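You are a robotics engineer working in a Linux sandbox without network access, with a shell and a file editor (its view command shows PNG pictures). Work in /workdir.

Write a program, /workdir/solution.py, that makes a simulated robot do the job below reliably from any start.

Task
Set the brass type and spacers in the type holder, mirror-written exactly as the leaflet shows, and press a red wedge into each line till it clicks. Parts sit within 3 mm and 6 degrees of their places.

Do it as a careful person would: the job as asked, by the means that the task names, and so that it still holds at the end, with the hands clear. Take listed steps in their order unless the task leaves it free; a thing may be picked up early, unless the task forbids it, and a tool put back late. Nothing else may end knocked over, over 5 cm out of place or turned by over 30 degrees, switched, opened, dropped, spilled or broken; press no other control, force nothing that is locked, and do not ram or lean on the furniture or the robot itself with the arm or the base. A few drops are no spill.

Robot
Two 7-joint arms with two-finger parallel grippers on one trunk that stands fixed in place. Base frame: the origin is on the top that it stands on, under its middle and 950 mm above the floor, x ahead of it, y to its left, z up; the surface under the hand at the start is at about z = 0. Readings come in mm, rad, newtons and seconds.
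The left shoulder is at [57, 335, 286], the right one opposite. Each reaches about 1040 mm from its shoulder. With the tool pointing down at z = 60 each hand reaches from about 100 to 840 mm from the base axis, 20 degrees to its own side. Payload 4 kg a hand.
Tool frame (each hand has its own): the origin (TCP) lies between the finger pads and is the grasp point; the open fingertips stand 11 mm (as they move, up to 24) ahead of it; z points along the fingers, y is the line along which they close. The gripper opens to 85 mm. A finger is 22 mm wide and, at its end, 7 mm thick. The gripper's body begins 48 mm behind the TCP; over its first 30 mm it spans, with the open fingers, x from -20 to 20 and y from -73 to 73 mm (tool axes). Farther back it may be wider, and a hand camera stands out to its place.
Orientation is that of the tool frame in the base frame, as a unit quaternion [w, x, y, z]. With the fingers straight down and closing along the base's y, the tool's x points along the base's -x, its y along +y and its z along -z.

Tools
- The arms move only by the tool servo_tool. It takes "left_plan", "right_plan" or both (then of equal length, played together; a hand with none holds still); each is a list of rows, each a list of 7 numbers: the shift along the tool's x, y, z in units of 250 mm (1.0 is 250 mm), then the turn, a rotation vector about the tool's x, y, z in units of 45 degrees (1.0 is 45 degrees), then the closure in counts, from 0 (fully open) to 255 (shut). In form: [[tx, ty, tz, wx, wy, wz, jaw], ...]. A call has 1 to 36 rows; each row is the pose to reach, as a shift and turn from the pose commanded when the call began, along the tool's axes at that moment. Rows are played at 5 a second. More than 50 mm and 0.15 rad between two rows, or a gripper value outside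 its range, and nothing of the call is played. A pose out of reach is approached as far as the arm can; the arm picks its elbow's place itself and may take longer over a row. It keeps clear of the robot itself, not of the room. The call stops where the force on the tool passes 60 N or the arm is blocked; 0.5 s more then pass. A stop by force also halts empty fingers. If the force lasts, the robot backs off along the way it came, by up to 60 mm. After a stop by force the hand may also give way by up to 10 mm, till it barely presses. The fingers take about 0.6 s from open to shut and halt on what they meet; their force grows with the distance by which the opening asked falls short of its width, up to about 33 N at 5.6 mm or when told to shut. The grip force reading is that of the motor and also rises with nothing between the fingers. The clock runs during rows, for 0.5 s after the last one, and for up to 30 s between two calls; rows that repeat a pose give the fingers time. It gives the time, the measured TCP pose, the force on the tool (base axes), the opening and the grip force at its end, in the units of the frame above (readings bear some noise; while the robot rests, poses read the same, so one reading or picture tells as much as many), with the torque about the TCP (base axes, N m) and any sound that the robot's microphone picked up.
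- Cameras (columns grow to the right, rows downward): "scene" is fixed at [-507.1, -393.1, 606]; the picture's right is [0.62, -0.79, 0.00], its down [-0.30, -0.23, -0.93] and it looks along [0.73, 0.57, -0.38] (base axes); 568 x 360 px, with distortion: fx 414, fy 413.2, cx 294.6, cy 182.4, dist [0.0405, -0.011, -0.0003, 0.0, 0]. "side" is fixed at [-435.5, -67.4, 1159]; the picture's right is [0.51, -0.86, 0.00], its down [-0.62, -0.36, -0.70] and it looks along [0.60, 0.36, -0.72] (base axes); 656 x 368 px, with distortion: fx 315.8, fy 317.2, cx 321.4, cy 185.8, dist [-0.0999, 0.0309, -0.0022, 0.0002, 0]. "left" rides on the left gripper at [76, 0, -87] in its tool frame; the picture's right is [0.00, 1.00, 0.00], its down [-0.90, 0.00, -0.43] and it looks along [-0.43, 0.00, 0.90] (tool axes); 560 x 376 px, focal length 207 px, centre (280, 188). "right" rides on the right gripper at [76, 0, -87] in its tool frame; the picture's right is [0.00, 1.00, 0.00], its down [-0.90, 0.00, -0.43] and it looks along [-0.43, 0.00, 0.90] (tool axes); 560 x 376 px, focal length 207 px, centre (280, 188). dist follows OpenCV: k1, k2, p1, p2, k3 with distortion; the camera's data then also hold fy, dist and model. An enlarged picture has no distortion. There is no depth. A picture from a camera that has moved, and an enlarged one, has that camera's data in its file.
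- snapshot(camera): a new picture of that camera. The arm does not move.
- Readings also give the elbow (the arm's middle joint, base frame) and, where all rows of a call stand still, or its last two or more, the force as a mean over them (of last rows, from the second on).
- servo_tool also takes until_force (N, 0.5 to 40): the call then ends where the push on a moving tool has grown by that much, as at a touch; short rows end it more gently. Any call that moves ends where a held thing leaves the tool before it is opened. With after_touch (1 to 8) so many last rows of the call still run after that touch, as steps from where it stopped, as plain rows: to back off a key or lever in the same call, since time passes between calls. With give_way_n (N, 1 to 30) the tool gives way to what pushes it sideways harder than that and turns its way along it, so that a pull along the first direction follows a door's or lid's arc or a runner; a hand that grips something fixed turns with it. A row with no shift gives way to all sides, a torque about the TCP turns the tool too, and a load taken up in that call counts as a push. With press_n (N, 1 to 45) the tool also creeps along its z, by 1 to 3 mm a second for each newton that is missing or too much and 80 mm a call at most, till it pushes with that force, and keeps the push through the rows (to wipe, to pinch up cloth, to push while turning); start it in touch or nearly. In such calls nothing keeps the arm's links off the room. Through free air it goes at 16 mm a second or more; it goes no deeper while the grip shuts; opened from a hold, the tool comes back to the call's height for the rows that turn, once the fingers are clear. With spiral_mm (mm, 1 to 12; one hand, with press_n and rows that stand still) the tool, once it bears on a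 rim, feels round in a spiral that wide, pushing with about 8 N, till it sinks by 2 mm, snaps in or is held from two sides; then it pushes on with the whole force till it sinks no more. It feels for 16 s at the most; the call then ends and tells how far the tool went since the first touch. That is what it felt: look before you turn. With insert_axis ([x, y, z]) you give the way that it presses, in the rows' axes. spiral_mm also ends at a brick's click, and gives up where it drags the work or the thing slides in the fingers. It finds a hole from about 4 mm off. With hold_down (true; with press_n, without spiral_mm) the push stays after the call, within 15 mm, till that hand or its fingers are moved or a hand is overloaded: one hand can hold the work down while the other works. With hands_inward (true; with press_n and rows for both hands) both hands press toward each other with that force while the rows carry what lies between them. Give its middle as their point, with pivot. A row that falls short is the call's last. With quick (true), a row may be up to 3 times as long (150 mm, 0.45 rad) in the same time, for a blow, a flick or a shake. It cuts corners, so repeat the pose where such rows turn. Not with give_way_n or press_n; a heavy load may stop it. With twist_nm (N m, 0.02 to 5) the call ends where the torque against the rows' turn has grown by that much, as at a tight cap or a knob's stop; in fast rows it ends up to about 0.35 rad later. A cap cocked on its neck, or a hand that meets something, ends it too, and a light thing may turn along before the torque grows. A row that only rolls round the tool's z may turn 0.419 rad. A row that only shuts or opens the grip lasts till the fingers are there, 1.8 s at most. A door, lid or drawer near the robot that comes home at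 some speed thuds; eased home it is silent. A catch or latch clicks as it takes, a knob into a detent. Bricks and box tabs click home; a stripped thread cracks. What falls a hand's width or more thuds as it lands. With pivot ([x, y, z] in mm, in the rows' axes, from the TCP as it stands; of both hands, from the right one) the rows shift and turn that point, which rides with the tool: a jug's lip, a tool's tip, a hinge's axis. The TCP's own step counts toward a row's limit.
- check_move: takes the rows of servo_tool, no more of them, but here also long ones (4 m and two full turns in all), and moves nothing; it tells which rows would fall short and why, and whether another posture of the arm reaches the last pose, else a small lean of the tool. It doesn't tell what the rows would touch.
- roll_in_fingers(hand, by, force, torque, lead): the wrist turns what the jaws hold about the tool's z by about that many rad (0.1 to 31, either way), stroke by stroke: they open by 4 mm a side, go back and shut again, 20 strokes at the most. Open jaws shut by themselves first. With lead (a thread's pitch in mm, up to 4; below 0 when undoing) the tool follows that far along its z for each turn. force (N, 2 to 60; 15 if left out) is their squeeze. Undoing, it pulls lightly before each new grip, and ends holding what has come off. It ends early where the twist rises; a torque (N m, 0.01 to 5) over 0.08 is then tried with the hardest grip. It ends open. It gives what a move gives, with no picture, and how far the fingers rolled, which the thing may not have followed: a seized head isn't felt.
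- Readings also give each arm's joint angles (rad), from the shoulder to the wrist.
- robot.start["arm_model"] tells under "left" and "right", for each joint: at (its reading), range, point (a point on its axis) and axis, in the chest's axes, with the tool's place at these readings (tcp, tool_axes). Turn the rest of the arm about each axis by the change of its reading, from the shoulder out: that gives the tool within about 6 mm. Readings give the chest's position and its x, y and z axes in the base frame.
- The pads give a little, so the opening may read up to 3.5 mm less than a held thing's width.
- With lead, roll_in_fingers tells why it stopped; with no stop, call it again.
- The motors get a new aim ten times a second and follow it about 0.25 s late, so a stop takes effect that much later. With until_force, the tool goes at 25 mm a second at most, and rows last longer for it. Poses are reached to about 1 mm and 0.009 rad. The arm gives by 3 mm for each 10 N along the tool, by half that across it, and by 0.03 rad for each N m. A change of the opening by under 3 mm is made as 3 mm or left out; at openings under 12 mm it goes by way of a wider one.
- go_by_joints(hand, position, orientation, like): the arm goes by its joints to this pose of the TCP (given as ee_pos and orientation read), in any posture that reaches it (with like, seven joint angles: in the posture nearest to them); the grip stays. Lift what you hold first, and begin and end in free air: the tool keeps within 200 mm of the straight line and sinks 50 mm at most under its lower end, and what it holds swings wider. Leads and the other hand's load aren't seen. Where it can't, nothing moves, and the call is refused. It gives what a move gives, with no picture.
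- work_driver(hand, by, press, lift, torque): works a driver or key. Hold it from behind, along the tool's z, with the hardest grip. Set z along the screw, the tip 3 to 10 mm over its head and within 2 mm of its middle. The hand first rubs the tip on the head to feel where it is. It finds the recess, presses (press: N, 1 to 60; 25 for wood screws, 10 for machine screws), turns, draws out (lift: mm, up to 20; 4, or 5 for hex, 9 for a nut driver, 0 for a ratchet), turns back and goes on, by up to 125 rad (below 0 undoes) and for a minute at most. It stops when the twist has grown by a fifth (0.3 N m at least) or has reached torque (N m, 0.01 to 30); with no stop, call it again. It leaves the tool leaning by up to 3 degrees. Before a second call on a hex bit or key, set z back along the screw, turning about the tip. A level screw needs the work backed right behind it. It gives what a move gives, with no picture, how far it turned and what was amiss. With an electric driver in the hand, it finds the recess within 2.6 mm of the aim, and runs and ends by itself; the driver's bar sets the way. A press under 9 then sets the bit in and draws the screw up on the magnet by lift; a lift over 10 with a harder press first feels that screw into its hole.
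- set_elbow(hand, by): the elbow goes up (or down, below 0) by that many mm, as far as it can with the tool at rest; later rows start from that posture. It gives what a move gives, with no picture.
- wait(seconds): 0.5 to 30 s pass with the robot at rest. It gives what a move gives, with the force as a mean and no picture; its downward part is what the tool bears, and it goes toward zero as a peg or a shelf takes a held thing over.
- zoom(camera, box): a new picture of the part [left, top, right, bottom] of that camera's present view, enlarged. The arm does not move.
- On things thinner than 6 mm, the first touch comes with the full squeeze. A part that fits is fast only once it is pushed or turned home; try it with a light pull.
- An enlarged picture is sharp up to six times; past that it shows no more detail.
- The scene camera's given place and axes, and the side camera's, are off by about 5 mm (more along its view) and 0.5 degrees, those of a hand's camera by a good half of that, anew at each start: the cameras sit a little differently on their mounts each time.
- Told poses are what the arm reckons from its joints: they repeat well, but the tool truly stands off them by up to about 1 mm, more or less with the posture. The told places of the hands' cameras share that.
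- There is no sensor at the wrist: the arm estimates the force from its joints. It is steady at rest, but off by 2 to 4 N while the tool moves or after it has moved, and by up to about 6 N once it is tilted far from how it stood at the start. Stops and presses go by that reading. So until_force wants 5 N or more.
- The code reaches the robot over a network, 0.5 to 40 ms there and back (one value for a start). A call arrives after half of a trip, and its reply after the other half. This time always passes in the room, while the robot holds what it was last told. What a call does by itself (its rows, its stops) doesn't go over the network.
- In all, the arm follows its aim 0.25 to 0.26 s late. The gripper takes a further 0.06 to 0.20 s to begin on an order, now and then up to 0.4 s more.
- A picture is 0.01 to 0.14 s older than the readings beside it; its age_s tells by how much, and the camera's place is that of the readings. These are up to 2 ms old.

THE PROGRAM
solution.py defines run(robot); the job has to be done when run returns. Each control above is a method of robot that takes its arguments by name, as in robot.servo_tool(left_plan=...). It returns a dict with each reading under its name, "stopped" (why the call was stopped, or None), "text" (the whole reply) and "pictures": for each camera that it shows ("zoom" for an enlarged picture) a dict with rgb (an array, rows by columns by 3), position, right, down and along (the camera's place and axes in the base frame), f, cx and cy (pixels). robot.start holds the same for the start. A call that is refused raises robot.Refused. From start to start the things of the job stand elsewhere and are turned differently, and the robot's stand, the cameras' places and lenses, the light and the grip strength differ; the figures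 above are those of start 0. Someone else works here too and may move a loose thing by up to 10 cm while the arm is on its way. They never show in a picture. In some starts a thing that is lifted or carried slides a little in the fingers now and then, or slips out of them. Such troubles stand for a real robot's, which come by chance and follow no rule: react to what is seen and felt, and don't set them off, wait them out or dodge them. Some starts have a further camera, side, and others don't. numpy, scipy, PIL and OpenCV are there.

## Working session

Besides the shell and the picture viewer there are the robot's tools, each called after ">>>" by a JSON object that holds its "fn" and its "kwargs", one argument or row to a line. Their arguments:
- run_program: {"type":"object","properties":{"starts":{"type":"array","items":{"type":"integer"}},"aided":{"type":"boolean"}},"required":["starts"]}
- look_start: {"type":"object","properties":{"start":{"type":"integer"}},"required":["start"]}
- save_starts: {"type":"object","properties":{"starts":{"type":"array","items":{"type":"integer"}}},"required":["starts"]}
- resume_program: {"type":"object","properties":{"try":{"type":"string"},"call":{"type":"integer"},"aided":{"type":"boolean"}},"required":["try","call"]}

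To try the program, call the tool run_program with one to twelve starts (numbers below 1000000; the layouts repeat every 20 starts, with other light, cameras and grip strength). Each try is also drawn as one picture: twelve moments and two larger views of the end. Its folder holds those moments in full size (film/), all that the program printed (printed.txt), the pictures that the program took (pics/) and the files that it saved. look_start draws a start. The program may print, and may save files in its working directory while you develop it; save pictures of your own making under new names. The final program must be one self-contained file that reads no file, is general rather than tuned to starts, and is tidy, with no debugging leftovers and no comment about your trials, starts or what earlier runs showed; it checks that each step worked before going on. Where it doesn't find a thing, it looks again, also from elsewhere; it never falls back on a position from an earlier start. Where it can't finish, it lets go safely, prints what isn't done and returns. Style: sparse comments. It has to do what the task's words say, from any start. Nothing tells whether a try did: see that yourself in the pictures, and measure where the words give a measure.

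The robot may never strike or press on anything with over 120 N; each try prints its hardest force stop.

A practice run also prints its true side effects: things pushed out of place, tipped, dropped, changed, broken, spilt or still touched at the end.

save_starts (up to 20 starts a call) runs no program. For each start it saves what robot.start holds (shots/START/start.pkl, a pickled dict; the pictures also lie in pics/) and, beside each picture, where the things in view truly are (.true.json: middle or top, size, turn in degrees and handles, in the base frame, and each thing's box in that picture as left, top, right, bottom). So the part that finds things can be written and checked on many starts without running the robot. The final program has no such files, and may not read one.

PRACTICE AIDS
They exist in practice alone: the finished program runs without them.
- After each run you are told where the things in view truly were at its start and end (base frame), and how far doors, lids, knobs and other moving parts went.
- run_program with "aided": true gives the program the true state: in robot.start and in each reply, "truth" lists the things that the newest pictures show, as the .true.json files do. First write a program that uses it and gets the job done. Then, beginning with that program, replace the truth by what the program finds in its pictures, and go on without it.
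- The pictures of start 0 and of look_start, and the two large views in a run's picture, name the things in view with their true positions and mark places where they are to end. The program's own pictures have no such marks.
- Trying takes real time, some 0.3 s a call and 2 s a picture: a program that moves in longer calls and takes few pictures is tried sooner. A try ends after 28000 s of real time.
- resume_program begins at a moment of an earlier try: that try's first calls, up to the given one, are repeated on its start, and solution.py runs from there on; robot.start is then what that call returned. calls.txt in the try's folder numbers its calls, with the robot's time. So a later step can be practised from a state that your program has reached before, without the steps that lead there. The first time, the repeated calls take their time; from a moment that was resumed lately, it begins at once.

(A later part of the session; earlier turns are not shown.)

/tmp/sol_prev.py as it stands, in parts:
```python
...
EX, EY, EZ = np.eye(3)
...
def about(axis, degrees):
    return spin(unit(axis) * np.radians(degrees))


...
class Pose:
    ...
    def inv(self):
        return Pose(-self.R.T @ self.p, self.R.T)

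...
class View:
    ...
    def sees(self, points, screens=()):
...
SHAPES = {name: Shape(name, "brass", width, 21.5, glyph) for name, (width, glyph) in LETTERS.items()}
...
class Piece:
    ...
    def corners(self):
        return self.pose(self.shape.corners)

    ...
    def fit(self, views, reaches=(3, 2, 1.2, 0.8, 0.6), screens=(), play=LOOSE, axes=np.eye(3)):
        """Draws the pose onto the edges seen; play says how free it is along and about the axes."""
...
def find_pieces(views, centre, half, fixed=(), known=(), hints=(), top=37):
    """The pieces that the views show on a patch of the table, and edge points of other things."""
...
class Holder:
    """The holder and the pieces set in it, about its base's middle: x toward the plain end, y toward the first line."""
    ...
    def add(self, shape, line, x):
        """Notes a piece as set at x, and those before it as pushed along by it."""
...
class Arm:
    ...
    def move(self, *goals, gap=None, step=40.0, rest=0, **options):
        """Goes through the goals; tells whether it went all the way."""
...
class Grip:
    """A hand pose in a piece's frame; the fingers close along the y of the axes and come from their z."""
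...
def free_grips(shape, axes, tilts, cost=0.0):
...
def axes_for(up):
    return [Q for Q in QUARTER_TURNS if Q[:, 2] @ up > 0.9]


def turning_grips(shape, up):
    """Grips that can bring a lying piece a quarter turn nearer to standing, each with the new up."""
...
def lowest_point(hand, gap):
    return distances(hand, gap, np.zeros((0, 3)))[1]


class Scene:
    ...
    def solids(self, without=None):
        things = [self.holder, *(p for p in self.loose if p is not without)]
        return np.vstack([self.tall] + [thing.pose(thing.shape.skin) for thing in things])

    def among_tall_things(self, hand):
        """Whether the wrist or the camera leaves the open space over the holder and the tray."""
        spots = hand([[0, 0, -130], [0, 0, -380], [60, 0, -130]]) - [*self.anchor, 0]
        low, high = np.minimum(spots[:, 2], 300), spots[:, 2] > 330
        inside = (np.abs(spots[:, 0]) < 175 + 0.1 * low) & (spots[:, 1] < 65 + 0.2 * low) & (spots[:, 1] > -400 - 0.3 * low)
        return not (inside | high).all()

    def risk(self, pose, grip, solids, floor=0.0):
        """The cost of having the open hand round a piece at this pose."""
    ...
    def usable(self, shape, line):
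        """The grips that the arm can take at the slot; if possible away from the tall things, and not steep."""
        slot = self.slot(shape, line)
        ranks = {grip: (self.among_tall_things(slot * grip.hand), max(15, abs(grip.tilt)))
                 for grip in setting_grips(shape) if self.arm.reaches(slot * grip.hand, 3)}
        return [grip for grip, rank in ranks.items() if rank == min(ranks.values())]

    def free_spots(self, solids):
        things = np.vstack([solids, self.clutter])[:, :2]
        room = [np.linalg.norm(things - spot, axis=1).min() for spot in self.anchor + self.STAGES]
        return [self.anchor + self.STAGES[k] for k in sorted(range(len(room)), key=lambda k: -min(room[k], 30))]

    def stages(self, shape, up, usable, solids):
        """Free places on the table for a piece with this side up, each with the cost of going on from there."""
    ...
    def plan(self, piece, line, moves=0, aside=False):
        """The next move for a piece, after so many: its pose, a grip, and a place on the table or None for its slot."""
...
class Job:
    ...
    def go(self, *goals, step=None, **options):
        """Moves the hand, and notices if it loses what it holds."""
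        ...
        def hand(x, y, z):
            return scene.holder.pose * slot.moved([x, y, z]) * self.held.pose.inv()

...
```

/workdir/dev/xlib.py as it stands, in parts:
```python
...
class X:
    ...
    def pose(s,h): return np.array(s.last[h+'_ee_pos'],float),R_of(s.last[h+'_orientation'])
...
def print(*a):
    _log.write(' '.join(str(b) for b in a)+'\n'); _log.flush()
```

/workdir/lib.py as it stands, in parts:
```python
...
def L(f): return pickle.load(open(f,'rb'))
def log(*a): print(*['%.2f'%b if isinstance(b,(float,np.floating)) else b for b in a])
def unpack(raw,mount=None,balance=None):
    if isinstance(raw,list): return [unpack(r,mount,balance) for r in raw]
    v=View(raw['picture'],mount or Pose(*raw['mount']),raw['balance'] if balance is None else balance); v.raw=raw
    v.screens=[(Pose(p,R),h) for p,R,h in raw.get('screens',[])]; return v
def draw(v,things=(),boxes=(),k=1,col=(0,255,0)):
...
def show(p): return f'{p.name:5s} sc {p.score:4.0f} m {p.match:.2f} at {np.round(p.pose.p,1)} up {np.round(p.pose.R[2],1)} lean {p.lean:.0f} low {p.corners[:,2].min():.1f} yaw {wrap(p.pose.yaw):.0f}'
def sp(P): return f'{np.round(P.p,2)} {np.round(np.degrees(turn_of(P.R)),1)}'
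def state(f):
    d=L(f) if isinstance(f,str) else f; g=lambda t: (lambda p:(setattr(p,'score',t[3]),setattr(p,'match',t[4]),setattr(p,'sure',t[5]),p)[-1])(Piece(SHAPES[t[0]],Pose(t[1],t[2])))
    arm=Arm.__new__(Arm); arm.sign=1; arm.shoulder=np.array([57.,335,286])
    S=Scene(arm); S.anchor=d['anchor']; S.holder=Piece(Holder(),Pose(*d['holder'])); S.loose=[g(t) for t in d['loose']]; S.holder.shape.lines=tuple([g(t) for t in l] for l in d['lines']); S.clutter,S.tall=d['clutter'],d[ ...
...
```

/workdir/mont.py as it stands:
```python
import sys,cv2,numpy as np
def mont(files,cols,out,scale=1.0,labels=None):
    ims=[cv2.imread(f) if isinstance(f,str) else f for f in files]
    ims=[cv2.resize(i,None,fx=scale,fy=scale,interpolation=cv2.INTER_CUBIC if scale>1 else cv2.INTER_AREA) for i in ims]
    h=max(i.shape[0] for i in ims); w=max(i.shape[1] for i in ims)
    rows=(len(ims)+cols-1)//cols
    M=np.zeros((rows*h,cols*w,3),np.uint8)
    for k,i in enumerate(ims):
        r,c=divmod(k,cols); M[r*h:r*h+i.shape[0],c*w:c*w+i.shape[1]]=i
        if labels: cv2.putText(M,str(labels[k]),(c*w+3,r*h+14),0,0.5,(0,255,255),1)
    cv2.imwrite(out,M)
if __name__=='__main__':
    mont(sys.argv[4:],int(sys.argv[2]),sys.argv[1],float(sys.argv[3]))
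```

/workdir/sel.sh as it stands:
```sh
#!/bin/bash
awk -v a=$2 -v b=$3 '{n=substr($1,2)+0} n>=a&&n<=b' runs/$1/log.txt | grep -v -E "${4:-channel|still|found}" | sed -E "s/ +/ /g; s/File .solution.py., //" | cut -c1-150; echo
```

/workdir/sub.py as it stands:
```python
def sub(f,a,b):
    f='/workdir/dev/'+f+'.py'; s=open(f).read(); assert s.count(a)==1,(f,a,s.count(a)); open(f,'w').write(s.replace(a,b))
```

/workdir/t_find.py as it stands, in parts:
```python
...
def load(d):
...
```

View /workdir/runs/020_start74/film.png

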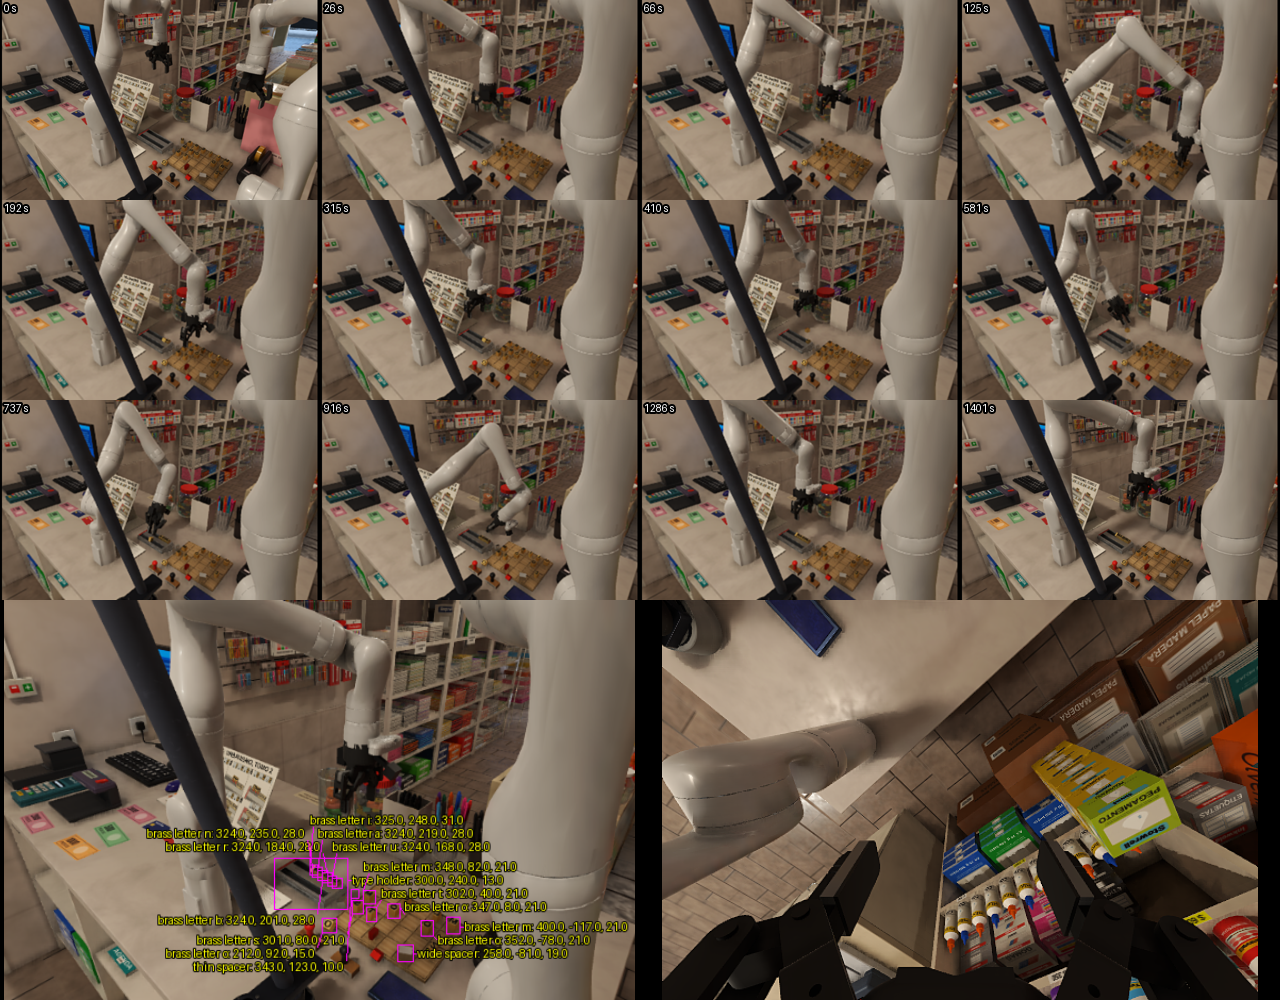

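```bash
cd /workdir && grep -c "leant" runs/01[1-9]*/moves.txt runs/02*/moves.txt | grep -v ":0"; grep -h leant runs/01[3-7]*/moves.txt | grep -o "the left [a-z ]* leant on something up to [0-9]* N" | sort | uniq -c | head; ./sel.sh 020_start74 579 802 "channel|=====|hold|TEXT" | grep -v "found.*low [0-9]\.\|found.*low -" | head -24;  ./sel.sh 020_start69 232 315 "channel|=====|hold|TEXT|still" | grep -v "found.*low [0-9]\.\|found.*low -" | head -24
```

```text
runs/014_start48/moves.txt:4
runs/020_start74/moves.txt:18
[579 4242] DROP I [ -1.32 -12.27 34.89]
[582 4250] LOST I 0.00 [314.76 262.28 88.29]
[583 4252] MISHAP line 1243, in go
[596 4287] still N 0.60 [-0.12 -0.07 -0. ] [-0. 0. -0.6]
[641 4463] still N 0.59 [-0.11 -0.11 -0. ] [-0. 0. -0.5]
[641 4526] found I sc 10 m 0.39 at [323.2 166.7 45.1] up [-1. -0. 0.1] lean 4 low 39.8 yaw 90
[658 4726] examined wide sc 40 m 0.56 at [158. 80.8 8.2] up [0. 0. 1.] lean 2 low -2.2 yaw 180 True
[703 4870] still N 0.57 [-0.15 -0.04 -0. ] [-0. 0. -0.8]
[719 5120] examined wide sc 13 m 0.39 at [ 273.7 -126.1 13.9] up [-0.1 0.2 1. ] lean 14 low 0.7 yaw 91 False
[772 5301] still N 0.60 [-0.08 -0.07 -0. ] [-0. 0. -0.2]
[772 5357] found I sc 106 m 0.76 at [324.8 247.5 30.3] up [0. 0.8 0.5] lean 32 low 15.7 yaw 90
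[772 5357] found I sc 13 m 0.41 at [323.1 166.7 45.3] up [-1. -0. 0.1] lean 5 low 39.9 yaw 90
[797 5597] first T sc 29 m 0.48 at [155. -19.2 7.9] up [ 1. -0. 0.] lean 0 low 0.7 yaw -90
[799 5644] examined T sc 21 m 0.46 at [155. -19.3 7.9] up [-1. -0. -0.] lean 0 low 0.7 yaw -90 False

[232 1366] DROP M [ 2.38 -6.91 31.44]
[235 1384] LOST M 0.00 [368.67 339.94 85.63]
[236 1387] MISHAP line 1243, in go
[249 1459] found M sc 84 m 0.77 at [382.2 361.6 30.3] up [ 0.8 -0.6 0. ] lean 36 low 16.2 yaw -86
[258 1597] first O sc 68 m 0.69 at [382.3 361.5 30.5] up [-0.8 0.6 0. ] lean 37 low 16.6 yaw 95
[261 1666] examined O sc 67 m 0.66 at [382.3 361.5 30.6] up [-0.8 0.6 0. ] lean 37 low 16.7 yaw 95 True
[261 1666] plan M 7.78 ('[-2.6 0. 4.25] [180. 0. 0.]', 118, 29.0, np.True_) None
[264 1693] hover M sc 168 m 0.74 at [460.6 171.1 11.1] up [-0. -0. 1.] lean 0 low 0.2 yaw -112 shift [ 0.17 -0.26 -0. ] 0.24
[267 1702] closed 20.90 21.00 0.00 [0.29 0.03 0.07] [ 0.6 -0.6 -0.1]
[272 1729] lowered [-0.48 0.18 -0.12] [-1.1 0. 0.5]
[273 1733] slid 0.00 [-0.6 0.02 -0.73] [-2.5 2.7 0.7]
[276 1738] SET M 0.80 [-0.07 -0.09 -0. ] [-0. -0. 0.1]
[276 1739] plan O 2.77 ('[-2.97 0. 1.25] [180. 0. 0.]', 170, 29.0, np.True_) None
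[279 1748] hover O sc 178 m 0.79 at [400. -64.8 19.9] up [0. 0. 1.] lean 0 low 9.1 yaw -20 shift [-0.11 0.12 -0. ] -0.37
[282 1755] closed 20.90 21.00 0.00 [-0.34 -0.61 0.23] [-0.2 0.8 1.1]
[288 1783] lowered [ 0.13 0.01 -26.42] [-0.3 -0.8 -0.1]
[294 1800] lowered [ 0.43 -0.76 -26.5 ] [ 1. -0.4 0.2]
[300 1818] lowered [ 0.97 0.65 -26.27] [-1. -0.4 0.3]
[306 1835] lowered [ 1.24 -1.36 -26.05] [-0.5 -0.6 0.8]
[312 1854] lowered [ 1. 1.21 -26.1 ] [0.2 0. 0. ]
[313 1856] MISHAP line 1621, in insert
```

```bash
cd /workdir && ./sel.sh 020_start64 270 400 "channel|=====|hold|TEXT|still|first" | grep -v "found.*low [0-9]\.\|found.*low -" | head -22;  ./sel.sh 020_start41 763 901 "channel|=====|hold|TEXT|still" | grep -v "found.*low [0-9]\.\|found.*low -" | head -22
```

```text
[270 1614] DROP I [ -1.32 -12.27 34.89]
[273 1629] LOST I 0.00 [312.63 119.09 89.68]
[274 1632] MISHAP line 1243, in go
[287 1679] found I sc 55 m 0.72 at [277.5 105.1 30.2] up [-0. -0.4 -0.9] lean 22 low 15.6 yaw -82
[296 1732] examined I sc 51 m 0.65 at [277.7 104.7 31.1] up [-0. 0.4 -0.9] lean 25 low 16.4 yaw 98 True
[296 1737] plan I 126.83 ('[ 0. 0.5 -3.75] [ -0. -0. -90.]', 158, 17.8, np.True_) [425. 111. 12.65] [ 109.6 -142.8 -0. ]
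[298 1763] hover I sc 33 m 0.69 at [277.6 105.2 31.1] up [-0. 0.4 -0.9] lean 25 low 16.4 yaw 98 shift [-0.1 0.57 0. ] -0.57
[301 1770] closed 8.90 8.80 0.30 [-0.14 0.42 -0.04] [ 1.2 -0.2 2.1]
[306 1789] put [ 0.21 -0.45 0.42] [0.3 0.7 3.8]
[317 1812] examined I sc 44 m 0.60 at [424.9 110.4 12.4] up [-0. -0. -1.] lean 1 low -0.3 yaw 75 True
[317 1858] plan I 141.72 ('[ 0. 0.5 -1.25] [ -0. -0. -90.]', 203, 17.8, np.True_) [425. 111. 12.65] [ 109.6 -142.8 -0. ]
[319 1925] hover I sc 36 m 0.64 at [424.9 110.8 12.4] up [-0. -0. -1.] lean 1 low -0.3 yaw 75 shift [-0.01 0.4 0. ] 0.15
[322 1932] closed 9.20 8.80 0.60 [0. 0.25 0.36] [0.7 0. 2.8]
[327 1949] put [-0.16 -0.06 0.35] [-0.1 0.2 2.5]
[338 1984] examined I sc 45 m 0.60 at [424.5 110.3 12.8] up [-0. -0. -1.] lean 1 low 0.2 yaw 75 True
[338 2023] plan I 156.72 ('[ 0. 0.5 -1.25] [ -0. -0. -90.]', 203, 17.8, np.True_) [425. 111. 12.65] [ 109.6 -142.8 -0. ]
[340 2097] hover I sc 35 m 0.63 at [424.4 110.7 12.8] up [-0. -0. -1.] lean 1 low 0.2 yaw 75 shift [-0.04 0.35 0. ] -0.02
[343 2106] closed 9.20 8.80 0.60 [-0.17 0.13 -0.12] [0.1 1.4 1.7]
[348 2124] put [-0.02 -0.02 0.22] [0.5 0.4 2. ]
[359 2159] examined I sc 47 m 0.62 at [424.6 111.1 12.3] up [-0. -0. -1.] lean 1 low -0.4 yaw 75 True
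[359 2194] plan I 171.72 ('[ 0. 0.5 -1.25] [ -0. -0. -90.]', 203, 17.8, np.True_) [425. 111. 12.65] [ 109.6 -142.8 -0. ]
[361 2328] hover I sc 36 m 0.64 at [424.5 111.2 12.3] up [-0. -0. -1.] lean 1 low -0.4 yaw 75 shift [-0.15 0.15 0. ] 0.03
[763 5147] DROP thin [-0.47 -1.37 28.45]
[766 5156] LOST thin 0.00 [274.25 220.31 81.19]
[767 5158] MISHAP line 1243, in go
[780 5202] found thin sc 37 m 0.65 at [277.4 226.3 29.7] up [-0.8 -0.5 0.4] lean 40 low 17.5 yaw 118
[789 5267] examined thin sc 41 m 0.67 at [277.6 226.4 29.4] up [0.7 0.5 0.5] lean 42 low 16.9 yaw -63 True
[789 5268] plan thin 179.81 ('[-3.31 -0.57 -0.56] [124.6 -23.5 -56. ]', 322, 37.98306270087024, np.False_) [458. 152. 12.51] [ -8. -66.5 -70.1]
[791 5298] hover thin sc 41 m 0.61 at [277.7 226.4 29.4] up [0.7 0.5 0.5] lean 42 low 16.9 yaw -63 shift [ 0.04 0.01 -0. ] -0.03
[794 5305] closed 28.40 28.98 -0.38 [-0. 0.24 -0.25] [0.5 0.5 0.8]
[799 5332] put [ 0.64 -0.23 -0.1 ] [1.9 1. 2.3]
[810 5359] examined thin sc 29 m 0.55 at [461.8 153. 4.1] up [ 1. -0. 0.1] lean 5 low -0.7 yaw -52 True
[810 5360] plan thin inf None None
[818 5384] examined thin sc 31 m 0.57 at [461.9 152.8 3.9] up [-1. 0. 0.] lean 2 low -0.3 yaw 127 True
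[818 5385] plan thin inf None None
[826 5414] examined thin sc 30 m 0.57 at [461.7 152.9 4.3] up [ 1. -0. 0.1] lean 4 low -0.2 yaw -52 True
[826 5414] plan thin inf None None
[834 5440] examined thin sc 32 m 0.58 at [461.9 152.9 3.9] up [ 1. -0. 0.1] lean 4 low -0.6 yaw -52 True
[834 5440] plan thin inf None None
[842 5462] examined thin sc 31 m 0.57 at [462. 152.9 3.8] up [ 1. -0. 0.1] lean 3 low -0.6 yaw -52 True
[842 5463] plan thin inf None None
[850 5489] examined thin sc 31 m 0.57 at [462. 152.9 3.7] up [ 1. -0. 0.1] lean 4 low -0.8 yaw -52 True
[850 5490] plan thin inf None None
[858 5512] examined thin sc 32 m 0.58 at [461.7 153. 4.2] up [ 1. -0. 0.1] lean 3 low -0.3 yaw -52 True
```

```bash
cd /workdir && ls runs/020_start74/{near,survey}* | tr '\n' ' ' | sed 's/runs.020_start74.//g'; cat > t21.py <<'E'
from lib import *
d='runs/020_start74'
fs=sorted(glob.glob(d+'/near07[89]*'))
n=L(fs[0]); print(fs[0],n['spot'],n['top'])
s=L(sorted(glob.glob(d+'/survey059*'))[0])
ims=[draw(v) for v in unpack(n['views'])]+[draw(v) for v in unpack(s['views'])[:2]]
mont(ims,3,'o.png',0.8)
for f in fs: print(L(f)['spot'])
E
python t21.py
```

```text
near0109.pkl near0117.pkl near0125.pkl near0133.pkl near0187.pkl near0210.pkl near0229.pkl near0262.pkl near0281.pkl near0300.pkl near0318.pkl near0353.pkl near0428.pkl near0450.pkl near0461.pkl near0469.pkl near0482.pkl near0490.pkl near0511.pkl near0534.pkl near0558.pkl near0650.pkl near0658.pkl near0711.pkl near0719.pkl near0727.pkl near0781.pkl near0789.pkl near0797.pkl survey0063.pkl survey0097.pkl survey0174.pkl survey0250.pkl survey0415.pkl survey0499.pkl survey0592.pkl survey0637.pkl survey0699.pkl survey0768.pkl runs/020_start74/near0781.pkl [324.77 247.54  30.33] 66
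[324.77 247.54  30.33]
[323.12 166.74  45.26]
[161.22 -19.75   8.47]
```

View /workdir/o.png

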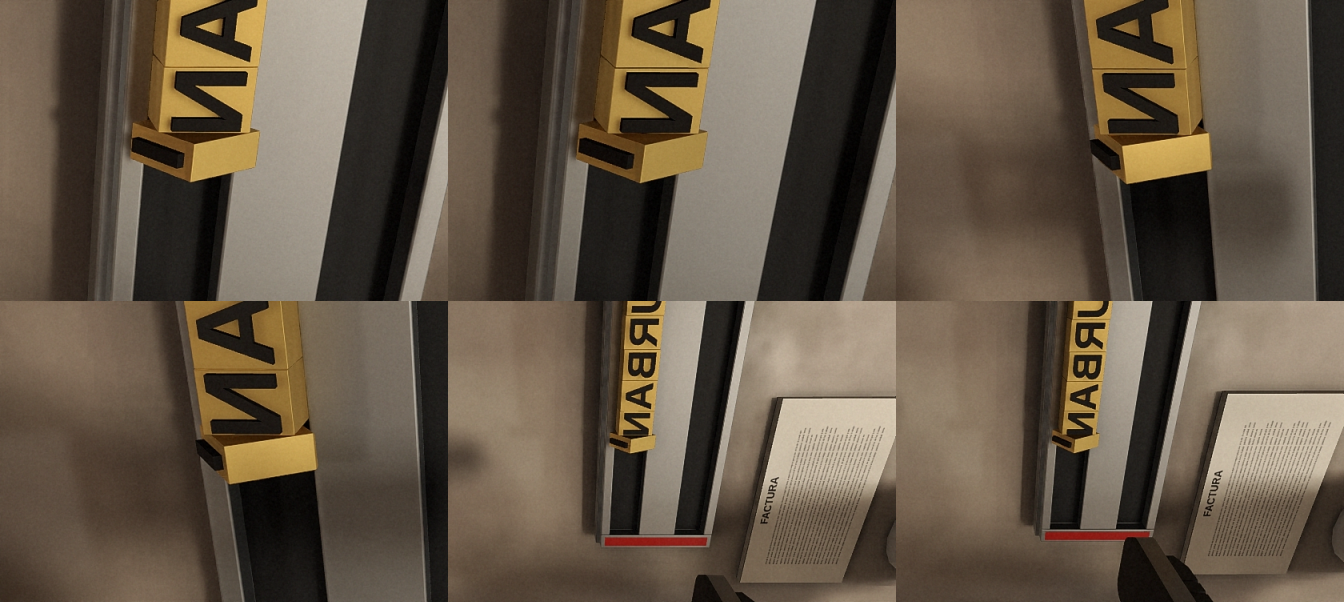

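```bash
cd /workdir && cat > t22.py <<'E'
from lib import *
for d,f in [('020_start74','near0781'),('017_start64','near0428'),('020_start69','near0258'),('020_start41','near0789'),('020_start64','near0296')]:
    n=L(f'runs/{d}/{f}.pkl'); S=state(n['state']); V=unpack(n['views']); H=S.holder
    print(d,'holder z',H.pose.p[2],end=' | ')
    for p in H.shape.pieces:
        q=Piece(p.shape,H.pose*p.pose); vs=[v for v in V if v.sees(q.corners).all()]
        if len(vs)>=2:
            scr=[(H.pose*P,h) for P,h in H.shape.boxes if P is not p.pose]
            q.fit(vs,(2,1.2,0.8,0.6),scr); print(p.name,'%.2f m %.2f'%(H.pose.inv()(q.pose.p)[2]-p.shape.half[2],q.match),end='; ')
    print()
E
python t22.py; python - <<'E'
import json,glob
f=sorted(glob.glob('/workdir/shots/*/pics/*left.true.json')+glob.glob('/workdir/shots/*/*left.true.json'))
print(len(f)); 
for t in json.load(open(f[0]))[:4] if isinstance(json.load(open(f[0])),list) else [json.load(open(f[0]))]: print(str(t)[:260])
E
grep -h "SET wedge" runs/017*/log.txt | head -4; grep -h -A3 "touch" runs/017_start59/log.txt | cut -c1-80
```

```text
020_start74 holder z -0.06731993892397062 | N 15.75 m 0.78; 
017_start64 holder z -0.006540646471898981 | M 15.28 m 0.77; 
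020_start69 holder z 0.002406186662371991 | 
020_start41 holder z -0.07753551767164267 | O 16.14 m 0.78; 
020_start64 holder z 0.0077938776886829 | 
20
{'time_s': 0.0, 'things': [{'name': 'type holder', 'centre': [319.0, 142.0, 13.0], 'size': [185.0, 88.0, 25.0], 'yaw': -95.0, 'tilt': 0, 'foot_top_z': [0.0, 25.0], 'box': [91, 0, 240, 27]}, {'name': 'brass letter u', 'centre': [265.0, -170.0, 21.0], 'size': [1
[258 984] SET wedge 0.85 [-0.78 -0.23  0.23] [-0.   0.  -0.4]
[469 1847] SET wedge 0.82 [-0.58 -0.11  0.65] [ 0.  -0.   0.1]
[257 976] SET wedge 0.80 [-0.79 -0.24 -0.  ] [-0.  -0.   0.3]
[800 3404] SET wedge 0.75 [-0.65  0.16  0.59] [ 0.   0.  -0.5]
[260 990] touch [-0.1  -0.31 -0.06] [-1.5  1.4  2.1]
[261 996] press 18 [ 0.23 -0.52 -0.36] [-4.2  1.1 17.6] False
[262 1002] TEXT ['heard: snap']
[262 1002] press 32 [-0.14 -0.28 -1.46] [-6.6  3.6 32.3] True
--
[471 1855] touch [-0.12  0.02 -0.57] [-2.6  1.   0.9]
[472 1863] TEXT ['heard: snap']
[472 1863] press 18 [ 0.41 -0.01 -1.87] [-3.9  1.8 17.1] True
[478 1874] channel 0.70 0.71 [-0.01  0.08 -0.02] [-0.   0.  -0.1]
```

```bash
cd /workdir && cat > ed.py <<'E'
from sub import sub
sub('p3','25.0, 17.5, 80.5','25.0, 16.0, 80.5')
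sub('p3',' + shape.half[2] - 1.4 * (shape.name == "wedge")])))',' + shape.half[2]])))')
sub('p4','and -2.5 < z < (7 if piece.name == "wedge" else 1.5))','and -2 < z < (8.5 if piece.name == "wedge" else 1.8))')
sub('p5','back = 0 if wedge else 4','back, above = (0, 1.7) if wedge else (4, 1.2)')
sub('p5','self.go(hand(-back, side, 0.2), until_force=7, step=5)','self.go(hand(-back, side, above), until_force=7, step=5)')
sub('p5','if height < (6 if wedge else 3):','if height < (7.5 if wedge else 4.5):')
sub('p5','> Holder.TOP - Holder.FLOOR + 0.5 and','> Holder.TOP - Holder.FLOOR - 0.5 and')
E
python ed.py; cat >> lib.py <<'E'
_state0=state
def state(f):
    S=_state0(f)
    for p in S.holder.shape.pieces: p.pose.p[2]=Holder.FLOOR+p.shape.half[2]
    return S
E
cat > t23.py <<'E'
from lib import *
import re
runs=sys.argv[1:]
for d in runs:
    lg=open(d+'/log.txt').read()
    for m in re.finditer(r'\[(\d+) \d+\] LOST (\w+)',lg):
        c,name=int(m[1]),m[2]
        fs=[f for f in sorted(glob.glob(d+'/survey*')) if int(f[-8:-4])>c]
        if not fs: continue
        s=L(fs[0]); S=state(s['state']); V=unpack(s['views']); tiles=s['tiles']; half=np.array([112,90]); t=time.time()
        known=[p for p in S.loose if p.sure and (np.abs(p.pose.p[:2]-tiles[0])<half+30).all()]
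        found,_=find_pieces(V,tiles[0],half,[S.holder]+known,[],(),s['top'])
        print(d[-2:],c,name,'%.0fs'%(time.time()-t),[show(p) for p in found if np.linalg.norm(p.pose.p[:2]-tiles[0])<110],flush=True)
E
(python t23.py runs/020_start74 runs/020_start64 runs/020_start69 > a.txt 2>&1 & python t23.py runs/020_start41 runs/017_start64 > b.txt 2>&1; wait); cat a.txt b.txt | sed -E 's/ +/ /g' | cut -c1-330
```

```text
74 87 R 27s ['wide sc 64 m 0.68 at [296.4 118.9 13.3] up [-0. -0.5 0.9] lean 28 low -0.5 yaw 21', 'R sc 65 m 0.69 at [322.2 188.6 29.3] up [ 0.8 -0.6 -0. ] lean 36 low 16.0 yaw -92', 'thin sc 45 m 0.73 at [343.2 122.7 10.2] up [0. 0. 1.] lean 0 low 0.2 yaw 63']
74 239 R 5s ['B sc 66 m 0.66 at [419.9 257.5 8.1] up [-1. -0. 0.] lean 2 low -0.7 yaw -2']
74 405 N 11s ['N sc 67 m 0.73 at [277.8 246. 30.1] up [ 0. -0.4 -0.9] lean 23 low 15.4 yaw -90', 'thin sc 24 m 0.48 at [211.6 291.8 3.1] up [1. 0. 0.1] lean 7 low -2.2 yaw -179']
74 582 I 10s ['I sc 86 m 0.73 at [324.8 247.7 29.9] up [-0. -0.8 0.5] lean 33 low 15.2 yaw -90']
64 86 R 18s ['R sc 69 m 0.70 at [327.8 50.8 29.8] up [ 0.5 -0.8 0. ] lean 33 low 16.1 yaw -84']
64 235 N 13s ['N sc 140 m 0.63 at [296.5 105.1 36.3] up [-0. -0. 1.] lean 1 low 25.4 yaw -76']
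64 273 I 11s ['I sc 55 m 0.72 at [277.5 105.1 30.2] up [ 0. 0.4 -0.9] lean 22 low 15.6 yaw 98']
69 235 M 31s ['M sc 84 m 0.77 at [382.2 361.6 30.3] up [ 0.8 -0.6 0. ] lean 36 low 16.2 yaw -86']
41 75 U 14s ['wide sc 67 m 0.70 at [346.2 63.4 13.5] up [ 0. -0.5 0.9] lean 29 low -0.4 yaw -1', 'B sc 72 m 0.68 at [317.2 74.8 8.1] up [1. 0. 0.] lean 2 low -0.6 yaw 95', 'thin sc 45 m 0.75 at [227.3 80. 10.3] up [-0. 0. 1.] lean 1 low 0.1 yaw 32']
41 211 N 11s ['N sc 56 m 0.64 at [386.9 216.8 10.6] up [ 0. -1. 0.] lean 1 low -0.1 yaw -32', 'wide sc 42 m 0.57 at [428.7 208. 9.5] up [0. 0. 1.] lean 1 low -0.7 yaw -27']
41 502 wide 15s ['wide sc 55 m 0.67 at [293.4 107.6 35.7] up [-0. -1. 0.] lean 0 low 25.2 yaw 126']
41 573 T 15s ['T sc 94 m 0.65 at [217.8 193.5 18.8] up [ 0. -1. 0.] lean 0 low 8.2 yaw -178', 'I sc 13 m 0.41 at [324.5 204.1 42.8] up [-1. 0.1 0. ] lean 3 low 37.5 yaw 92']
41 695 O 26s ['O sc 85 m 0.67 at [221.5 208. 10.5] up [0. 1. 0.] lean 0 low -0.1 yaw 142']
41 766 thin 29s ['thin sc 37 m 0.65 at [277.4 226.4 29.8] up [0.8 0.5 0.5] lean 40 low 17.5 yaw -62']
64 405 O 32s ['O sc 65 m 0.67 at [276.1 112.6 30.8] up [-0. 0.7 -0.7] lean 41 low 15.7 yaw 93']
```

```bash
cd /workdir && cat > t24.py <<'E'
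from lib import *
import lib, collections
lib.log=lambda *a:None
def scene(run,k):
    f=sorted(glob.glob(f'runs/{run}/state_*'),key=lambda s:s[-8:])[k]; return state(f)
def chain(S,name,line,P):
    sh=SHAPES[name]; p=Piece(sh,P); p.sure=True; out=[]
    for mv in range(1,7):
        r=S.plan(p,line,mv)
        if r is None: return out+['NONE']
        pose,grip,goal=r; tall=S.among_tall_things(pose*grip.hand) or goal is not None and S.among_tall_things(goal*grip.hand)
        out.append(f'{grip.tilt}/{grip.area:.0f}'+('T' if tall else ''))
        if goal is None: return out
        p.pose=Pose(goal.p,goal.R); p.pose.R=max(p.pose.R@sh.twins,key=lambda R:R[2,2])
    return out+['LOOP']
if __name__=='__main__':
  rng=np.random.default_rng(int(sys.argv[1]))
  for run in sys.argv[2].split(','):
    S=scene(run,5)
    for name in sys.argv[3].split(','):
      sh=SHAPES[name]
      for up in ([1,0,0],[0,1,0],[0,0,-1]):
        if up[2] and sh.colour=='grey': continue
        R=about(EZ,rng.uniform(0,360))@axes_for(np.array(up))[0].T
        spot=S.free_spots(S.solids())[0]+rng.uniform(-15,15,2)
        t=time.time(); c=chain(S,name,0,Pose([*spot,-(sh.corners@R.T)[:,2].min()],R))
        print(run[-2:],name,up,'%.0fs'%(time.time()-t),*c,end=' | ',flush=True)
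      print()
E
cat > ed.py <<'E'
from sub import sub
sub('p4','''            if way not in goals:
                goals[way] = self.stages(shape, np.array(way), usable, solids)
            for onward, goal in goals[way]:
                if cost + onward >= best[0]:
''','''            if way not in goals:
                goals[way] = self.stages(shape, np.array(way), usable, solids)
            for onward, goal in goals[way]:
                if cost + onward >= best[0] or goal and lowest_point(goal * grip.hand, grip.gap) < 1.2:
''')
E
python ed.py; (timeout 550 python t24.py 0 017_start64 I,N,thin,wedge > a.txt 2>&1 & timeout 550 python t24.py 0 017_start74 M,2,wide,T > b.txt 2>&1; wait); cat a.txt b.txt
```

```text
64 I [1, 0, 0] 2s 0/95 -35/44 0/72 | 64 I [0, 1, 0] 2s -35/178 0/72 | 64 I [0, 0, -1] 15s 0/203 0/203 0/203 0/203 0/203 0/203 LOOP | 
64 N [1, 0, 0] 6s 0/178 -35/85 0/131 | 64 N [0, 1, 0] 3s 0/203 -35/178 0/131 | 64 N [0, 0, -1] 12s 0/203 0/203 55/53T -35/85 0/131 | 
64 thin [1, 0, 0] 0s NONE | 64 thin [0, 1, 0] 4s 50/77 0/59 | 
64 wedge [1, 0, 0] 5s 0/179 -35/84 0/111 | 64 wedge [0, 1, 0] 3s -35/179 0/111 | 64 wedge [0, 0, -1] 15s 0/201 0/201 0/201 0/201 0/201 0/201 LOOP | 
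74 M [1, 0, 0] 5s 0/206 -35/150 0/176 | 74 M [0, 1, 0] 5s 0/181 50/108 0/176 | 74 M [0, 0, -1] 7s 0/186 -40/162 -35/150T 0/176 | 
74 2 [1, 0, 0] 3s 0/182 -35/86 0/113 | 74 2 [0, 1, 0] 5s 0/203 50/108 0/113 | 74 2 [0, 0, -1] 10s 0/203 0/203 0/203 0/203 0/203 0/203 LOOP | 
74 wide [1, 0, 0] 10s 0/188 -40/172 0/172 | 74 wide [0, 1, 0] 7s 0/189 -35/177 0/172 | 
74 T [1, 0, 0] 3s 0/214 -35/106 0/124 | 74 T [0, 1, 0] 5s 0/199 50/108 0/124 | 74 T [0, 0, -1] 6s 0/203 0/203 55/73T -35/106 0/124 | 
```

```bash
cd /workdir && cat > ed.py <<'E'
from sub import sub
sub('p4','''def free_grips(shape, axes, tilts, cost=0.0):
    x, _, z = np.abs(axes.T) @ shape.half
    for tilt in tilts:
        side = 1 if tilt <= 0 else -1
        for corner in np.arange(x - 4, 24, 4) if abs(tilt) < 25 else x - np.arange(0, 9, 2):
            for depth in np.arange(2 * z - 2, 3, -2.5):
                for spare in (9, 5):
                    grip = Grip(shape, axes, side * corner, depth, tilt, cost + 6 * abs(axes[2, 1]), spare)
                    if grip.area > 35:
                        yield grip
''','''def free_grips(shape, axes, tilts):
    x, _, z = np.abs(axes.T) @ shape.half
    for tilt in tilts:
        if abs(tilt) < 25:
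            corners = np.arange(x - 4, 24, 4)
        elif abs(tilt) < 30:
            corners = x - np.arange(0, 9, 2)
        else:
            # After a quarter turn the pad's other corner is the low one, and has to clear the table too.
            corners = 22 * np.cos(np.radians(tilt)) - x + np.array([1.6, 3, 5, 8])
        for corner, depth, spare in product(corners, np.arange(2 * z - 1.6, 3, -2.4), (9, 5)):
            grip = Grip(shape, axes, corner if tilt <= 0 else -corner, depth, tilt, 6 * abs(axes[2, 1]), spare)
            if grip.area > 30:
                yield grip
''')
sub('p0','from contextlib import suppress\n','from contextlib import suppress\nfrom itertools import product\n')
sub('p4','''        """Whether the wrist or the camera leaves the open space over the holder and the tray."""
        spots = hand([[0, 0, -130], [0, 0, -380], [60, 0, -130]]) - [*self.anchor, 0]
        low, high = np.minimum(spots[:, 2], 300), spots[:, 2] > 330
        inside = (np.abs(spots[:, 0]) < 175 + 0.1 * low) & (spots[:, 1] < 65 + 0.2 * low) & (spots[:, 1] > -400 - 0.3 * low)
        return not (inside | high).all()
''','''        """By how much the wrist or the camera leaves the open space over the holder and the tray."""
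        x, y, z = (hand([[0, 0, -130], [0, 0, -380], [60, 0, -130]]) - [*self.anchor, 0]).T
        low = np.minimum(z, 300)
        beyond = np.max([np.abs(x) - 175 - 0.1 * low, y - 65 - 0.2 * low, -y - 400 - 0.3 * low], 0)
        return max(0.0, np.minimum(beyond, 330 - z).max())
''')
sub('p4','+ 40 * self.among_tall_things(hand) + 50 * repeats','+ 12 * self.among_tall_things(hand) + 50 * repeats')
sub('p4','ranks = {grip: (self.among_tall_things(slot * grip.hand), max(15, abs(grip.tilt)))','ranks = {grip: (self.among_tall_things(slot * grip.hand) > 0, max(15, abs(grip.tilt)))')
sub('p4','+ 15 * moves','+ 15 * min(moves, 5)')
E
python ed.py; (timeout 550 python t24.py 0 017_start64 I,N,thin,wedge > a.txt 2>&1 & timeout 550 python t24.py 0 017_start74 M,2,wide,T > b.txt 2>&1; wait); cat a.txt b.txt; cat > t25.py <<'E'
from lib import *
import re
S=state(sorted(glob.glob('runs/020_start74/state_*'))[0])
print(sp(S.holder.pose))
E
grep leant runs/014_start48/moves.txt | cut -c1-230
```

```text
64 I [1, 0, 0] 2s 0/104 -35/48 0/72 | 64 I [0, 1, 0] 3s -35/161 0/72 | 64 I [0, 0, -1] 10s 0/226 0/226 0/226 0/226 0/226 0/226 LOOP | 
64 N [1, 0, 0] 7s 0/178 -35/97 0/131 | 64 N [0, 1, 0] 4s 0/203 -35/161 0/131 | 64 N [0, 0, -1] 35s 0/226 0/226 0/226 0/226 0/226 0/226 LOOP | 
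64 thin [1, 0, 0] 3s 0/77 55/33 0/59 | 64 thin [0, 1, 0] 3s 50/64 0/59 | 
64 wedge [1, 0, 0] 6s 0/192 -35/94 0/111 | 64 wedge [0, 1, 0] 4s -35/158 0/111 | 64 wedge [0, 0, -1] 25s 0/201 0/201 0/201 0/201 0/201 0/201 LOOP | 
74 M [1, 0, 0] 5s 0/165 -35/135 0/176 | 74 M [0, 1, 0] 7s 0/90T -35/161 0/176 | 74 M [0, 0, -1] 19s 0/206 0/206 0/206 0/206 55/108T -35/135 LOOP | 
74 2 [1, 0, 0] 3s 0/196 -35/98 0/113 | 74 2 [0, 1, 0] 6s 0/203 -35/161 0/113 | 74 2 [0, 0, -1] 12s 0/226 0/226 0/226 0/226 0/226 0/226 LOOP | 
74 wide [1, 0, 0] 15s 0/215 -35/176 0/172 | 74 wide [0, 1, 0] 9s 0/189 -35/141 0/172 | 
74 T [1, 0, 0] 4s 0/168 -35/80 0/124 | 74 T [0, 1, 0] 8s 0/217 -35/161 0/124 | 74 T [0, 0, -1] 15s 0/226 0/226 0/226 0/226 0/226 0/226 LOOP | 
215 servo_tool 4 t 362.9 p [426.4, 116.3, 33.8] F [-0.6, -1.8, -1.1] w 20.8 j [-0.246, 0.867, -0.656, 1.965, 0.047, 0.45, 1.571] el [367.0, 414.0, 561.0] ['the left wrist leant on something, up to 8 N']
216 servo_tool 4 t 364.4 p [431.7, 115.2, 32.9] F [0.4, -0.8, 0.3] w 20.8 j [-0.253, 0.873, -0.663, 1.97, 0.054, 0.422, 1.583] el [367.9, 417.1, 558.9] ['the left forearm leant on something, up to 37 N', 'hardest press of base, tr
217 servo_tool 1 t 366.0 p [431.3, 115.8, 32.6] F [-1.2, -0.2, 0.2] w 28.1 j [-0.251, 0.873, -0.66, 1.969, 0.052, 0.428, 1.58] el [368.0, 415.9, 559.1] ['the left forearm leant on something, up to 37 N', 'hardest press of base, tr
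218 servo_tool 2 t 367.1 p [427.3, 116.6, 56.1] F [-0.3, -1.2, 0.0] w 28.1 j [-0.272, 0.826, -0.691, 1.96, 0.033, 0.497, 1.564] el [353.2, 418.9, 574.2] ['the left forearm leant on something, up to 34 N', 'hardest press of base, t
```

```bash
cd /workdir && cat > t25.py <<'E'
from t24 import *
S=scene('017_start64',5); sh=SHAPES['N']; sol=S.solids(); up=np.array([0,0,-1.]); us=S.usable(sh,0)
st=S.stages(sh,up,us,sol); print([(round(c,1),sp(P)) for c,P in st[:3]])
P=st[0][1]
G=list(turning_grips(sh,up)); print(len(G))
goals={}
for g,nu in G:
    k=tuple(nu)
    if k not in goals: goals[k]=S.stages(sh,nu,us,sol); print(k,len(goals[k]),[round(c) for c,_ in goals[k]][::4])
seen=set()
for g,nu in sorted(G,key=lambda t:t[0].cost):
    key=(g.tilt,tuple(nu))
    lo=lowest_point(goals[tuple(nu)][0][1]*g.hand,g.gap)
    if key in seen or lo<1.2: continue
    seen.add(key)
    a=min(S.risk(Q,g,sol) for _,Q in st); b=min(c+S.risk(Q,g,sol) for c,Q in goals[tuple(nu)]); b0=min(S.risk(Q,g,sol) for c,Q in goals[tuple(nu)])
    print(key[0],nu,'cost %.0f area %.0f'%(g.cost,g.area),'pick here %.0f best %.0f; goal %.0f alone %.0f'%(S.risk(P,g,sol),a,b,b0))
E
python t25.py
```

```text
[(np.float64(0.5), '[425.   111.    12.65] [127.3 127.3   0. ]'), (np.float64(0.5), '[425.   111.    12.65] [142.8 109.6   0. ]'), (np.float64(0.5), '[425.   111.    12.65] [109.6 142.8   0. ]')]
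228
(np.float64(1.0), np.float64(0.0), np.float64(0.0)) 55 [2, 3, 11, 28, 132, 134, 355, 357, 591, 593, 739, 741, 790, 1125]
(np.float64(-1.0), np.float64(-0.0), np.float64(-0.0)) 55 [2, 3, 11, 28, 132, 134, 355, 357, 591, 593, 739, 741, 790, 1125]
-35 [1. 0. 0.] cost 7 area 143 pick here 726 best 0; goal 166 alone 10
-35 [-1.  0.  0.] cost 7 area 143 pick here 0 best 0; goal 166 alone 10
-40 [1. 0. 0.] cost 8 area 140 pick here 813 best 0; goal 159 alone 10
-40 [-1.  0.  0.] cost 8 area 140 pick here 0 best 0; goal 159 alone 10
50 [-1. -0. -0.] cost 9 area 142 pick here 9 best 8; goal 150 alone 2
50 [ 1. -0. -0.] cost 9 area 142 pick here inf best 8; goal 150 alone 2
55 [-1. -0. -0.] cost 10 area 149 pick here 9 best 8; goal 150 alone 2
55 [ 1. -0. -0.] cost 10 area 149 pick here inf best 8; goal 150 alone 2
```

```bash
cd /workdir && cat > ed.py <<'E'
from sub import sub
sub('p4','''        return sorted((f for f in found if f[0] < np.inf), key=lambda f: f[0])
''','''        found.sort(key=lambda f: f[0])
        # A piece that is put down awkwardly can be turned to the best of these places by one more move.
        return [(min(cost, found[0][0] + 40), pose) for cost, pose in found if found[0][0] < np.inf]
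''')
E
python ed.py; (timeout 570 python t24.py 0 017_start64 I,N,thin,wedge > a.txt 2>&1 & timeout 570 python t24.py 0 017_start74 M,2,wide,T > b.txt 2>&1; wait); cat a.txt b.txt
```

```text
64 I [1, 0, 0] 2s 0/104 -35/48 0/72 | 64 I [0, 1, 0] 4s -35/161 0/72 | 64 I [0, 0, -1] 8s 0/226 -35/52 0/104 -35/48 0/72 | 
64 N [1, 0, 0] 7s 0/178 -35/97 0/131 | 64 N [0, 1, 0] 5s 0/203 -35/161 0/131 | 64 N [0, 0, -1] 26s 0/226 -35/102 0/178 -35/97 0/131 | 
64 thin [1, 0, 0] 3s 0/77 55/33 0/59 | 64 thin [0, 1, 0] 3s 50/64 0/59 | 
64 wedge [1, 0, 0] 6s 0/192 -35/94 0/111 | 64 wedge [0, 1, 0] 4s -35/158 0/111 | 64 wedge [0, 0, -1] 20s 0/201 -35/73 0/192 -35/94 0/111 | 
74 M [1, 0, 0] 5s 0/165 -35/135 0/176 | 74 M [0, 1, 0] 7s 0/90T -35/161 0/176 | 74 M [0, 0, -1] 14s 0/206 -35/131 0/165 -35/135 0/176 | 
74 2 [1, 0, 0] 4s 0/196 -35/98 0/113 | 74 2 [0, 1, 0] 7s 0/203 -35/161 0/113 | 74 2 [0, 0, -1] 9s 0/226 -35/89 0/196 -35/98 0/113 | 
74 wide [1, 0, 0] 14s 0/215 -35/176 0/172 | 74 wide [0, 1, 0] 9s 0/189 -35/141 0/172 | 
74 T [1, 0, 0] 4s 0/168 -35/80 0/124 | 74 T [0, 1, 0] 7s 0/217 -35/161 0/124 | 74 T [0, 0, -1] 10s 0/226 -35/92 0/168 -35/80 0/124 | 
```

```bash
cd /workdir && cat > t25.py <<'E'
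from lib import *
for d in sorted(glob.glob('runs/01[347]_*')+glob.glob('runs/020*')):
    fs=sorted(glob.glob(d+'/state_*'))
    if not fs: continue
    S=state(fs[0]); out=[]
    for f in sorted(glob.glob(d+'/view*'))[9:]:
        h=Pose(*L(f)['hand']); v=S.among_tall_things(h)
        if v>3: out.append('%s:%.0f(%s)'%(f[-7:-4],v,np.round(h([0,0,-380])-[*S.anchor,0]).astype(int)))
    if out: print(d[5:],*out[:9])
E
python t25.py | sed -E 's/ +/ /g; s/\[ ?//g; s/\]//g'
```

```text
013_start40 131:17(-170 -117 470) 429:28(-171 -264 470)
013_start41 169:34(-171 -256 470)
013_start45 088:22(-169 -179 470)
013_start50 356:28(-170 -230 470) 452:31(-170 -105 470)
014_start48 073:33(-170 -207 470) 205:32(-169 -141 470)
014_start49 398:24(-170 -290 470)
014_start55 351:27(-170 -210 470)
017_start64 158:32(-170 -236 470) 349:27(-169 -117 470)
017_start69 395:25(-171 -289 470)
020_start41 267:34(-170 -255 470)
020_start74 215:54(117 234 349) 267:61(125 255 337) 286:61(125 254 337) 302:3(141 15 470) 304:68(371 21 326) 320:3(142 15 470) 332:67(125 271 324) 536:4(142 16 469) 538:59(126 249 337)
```

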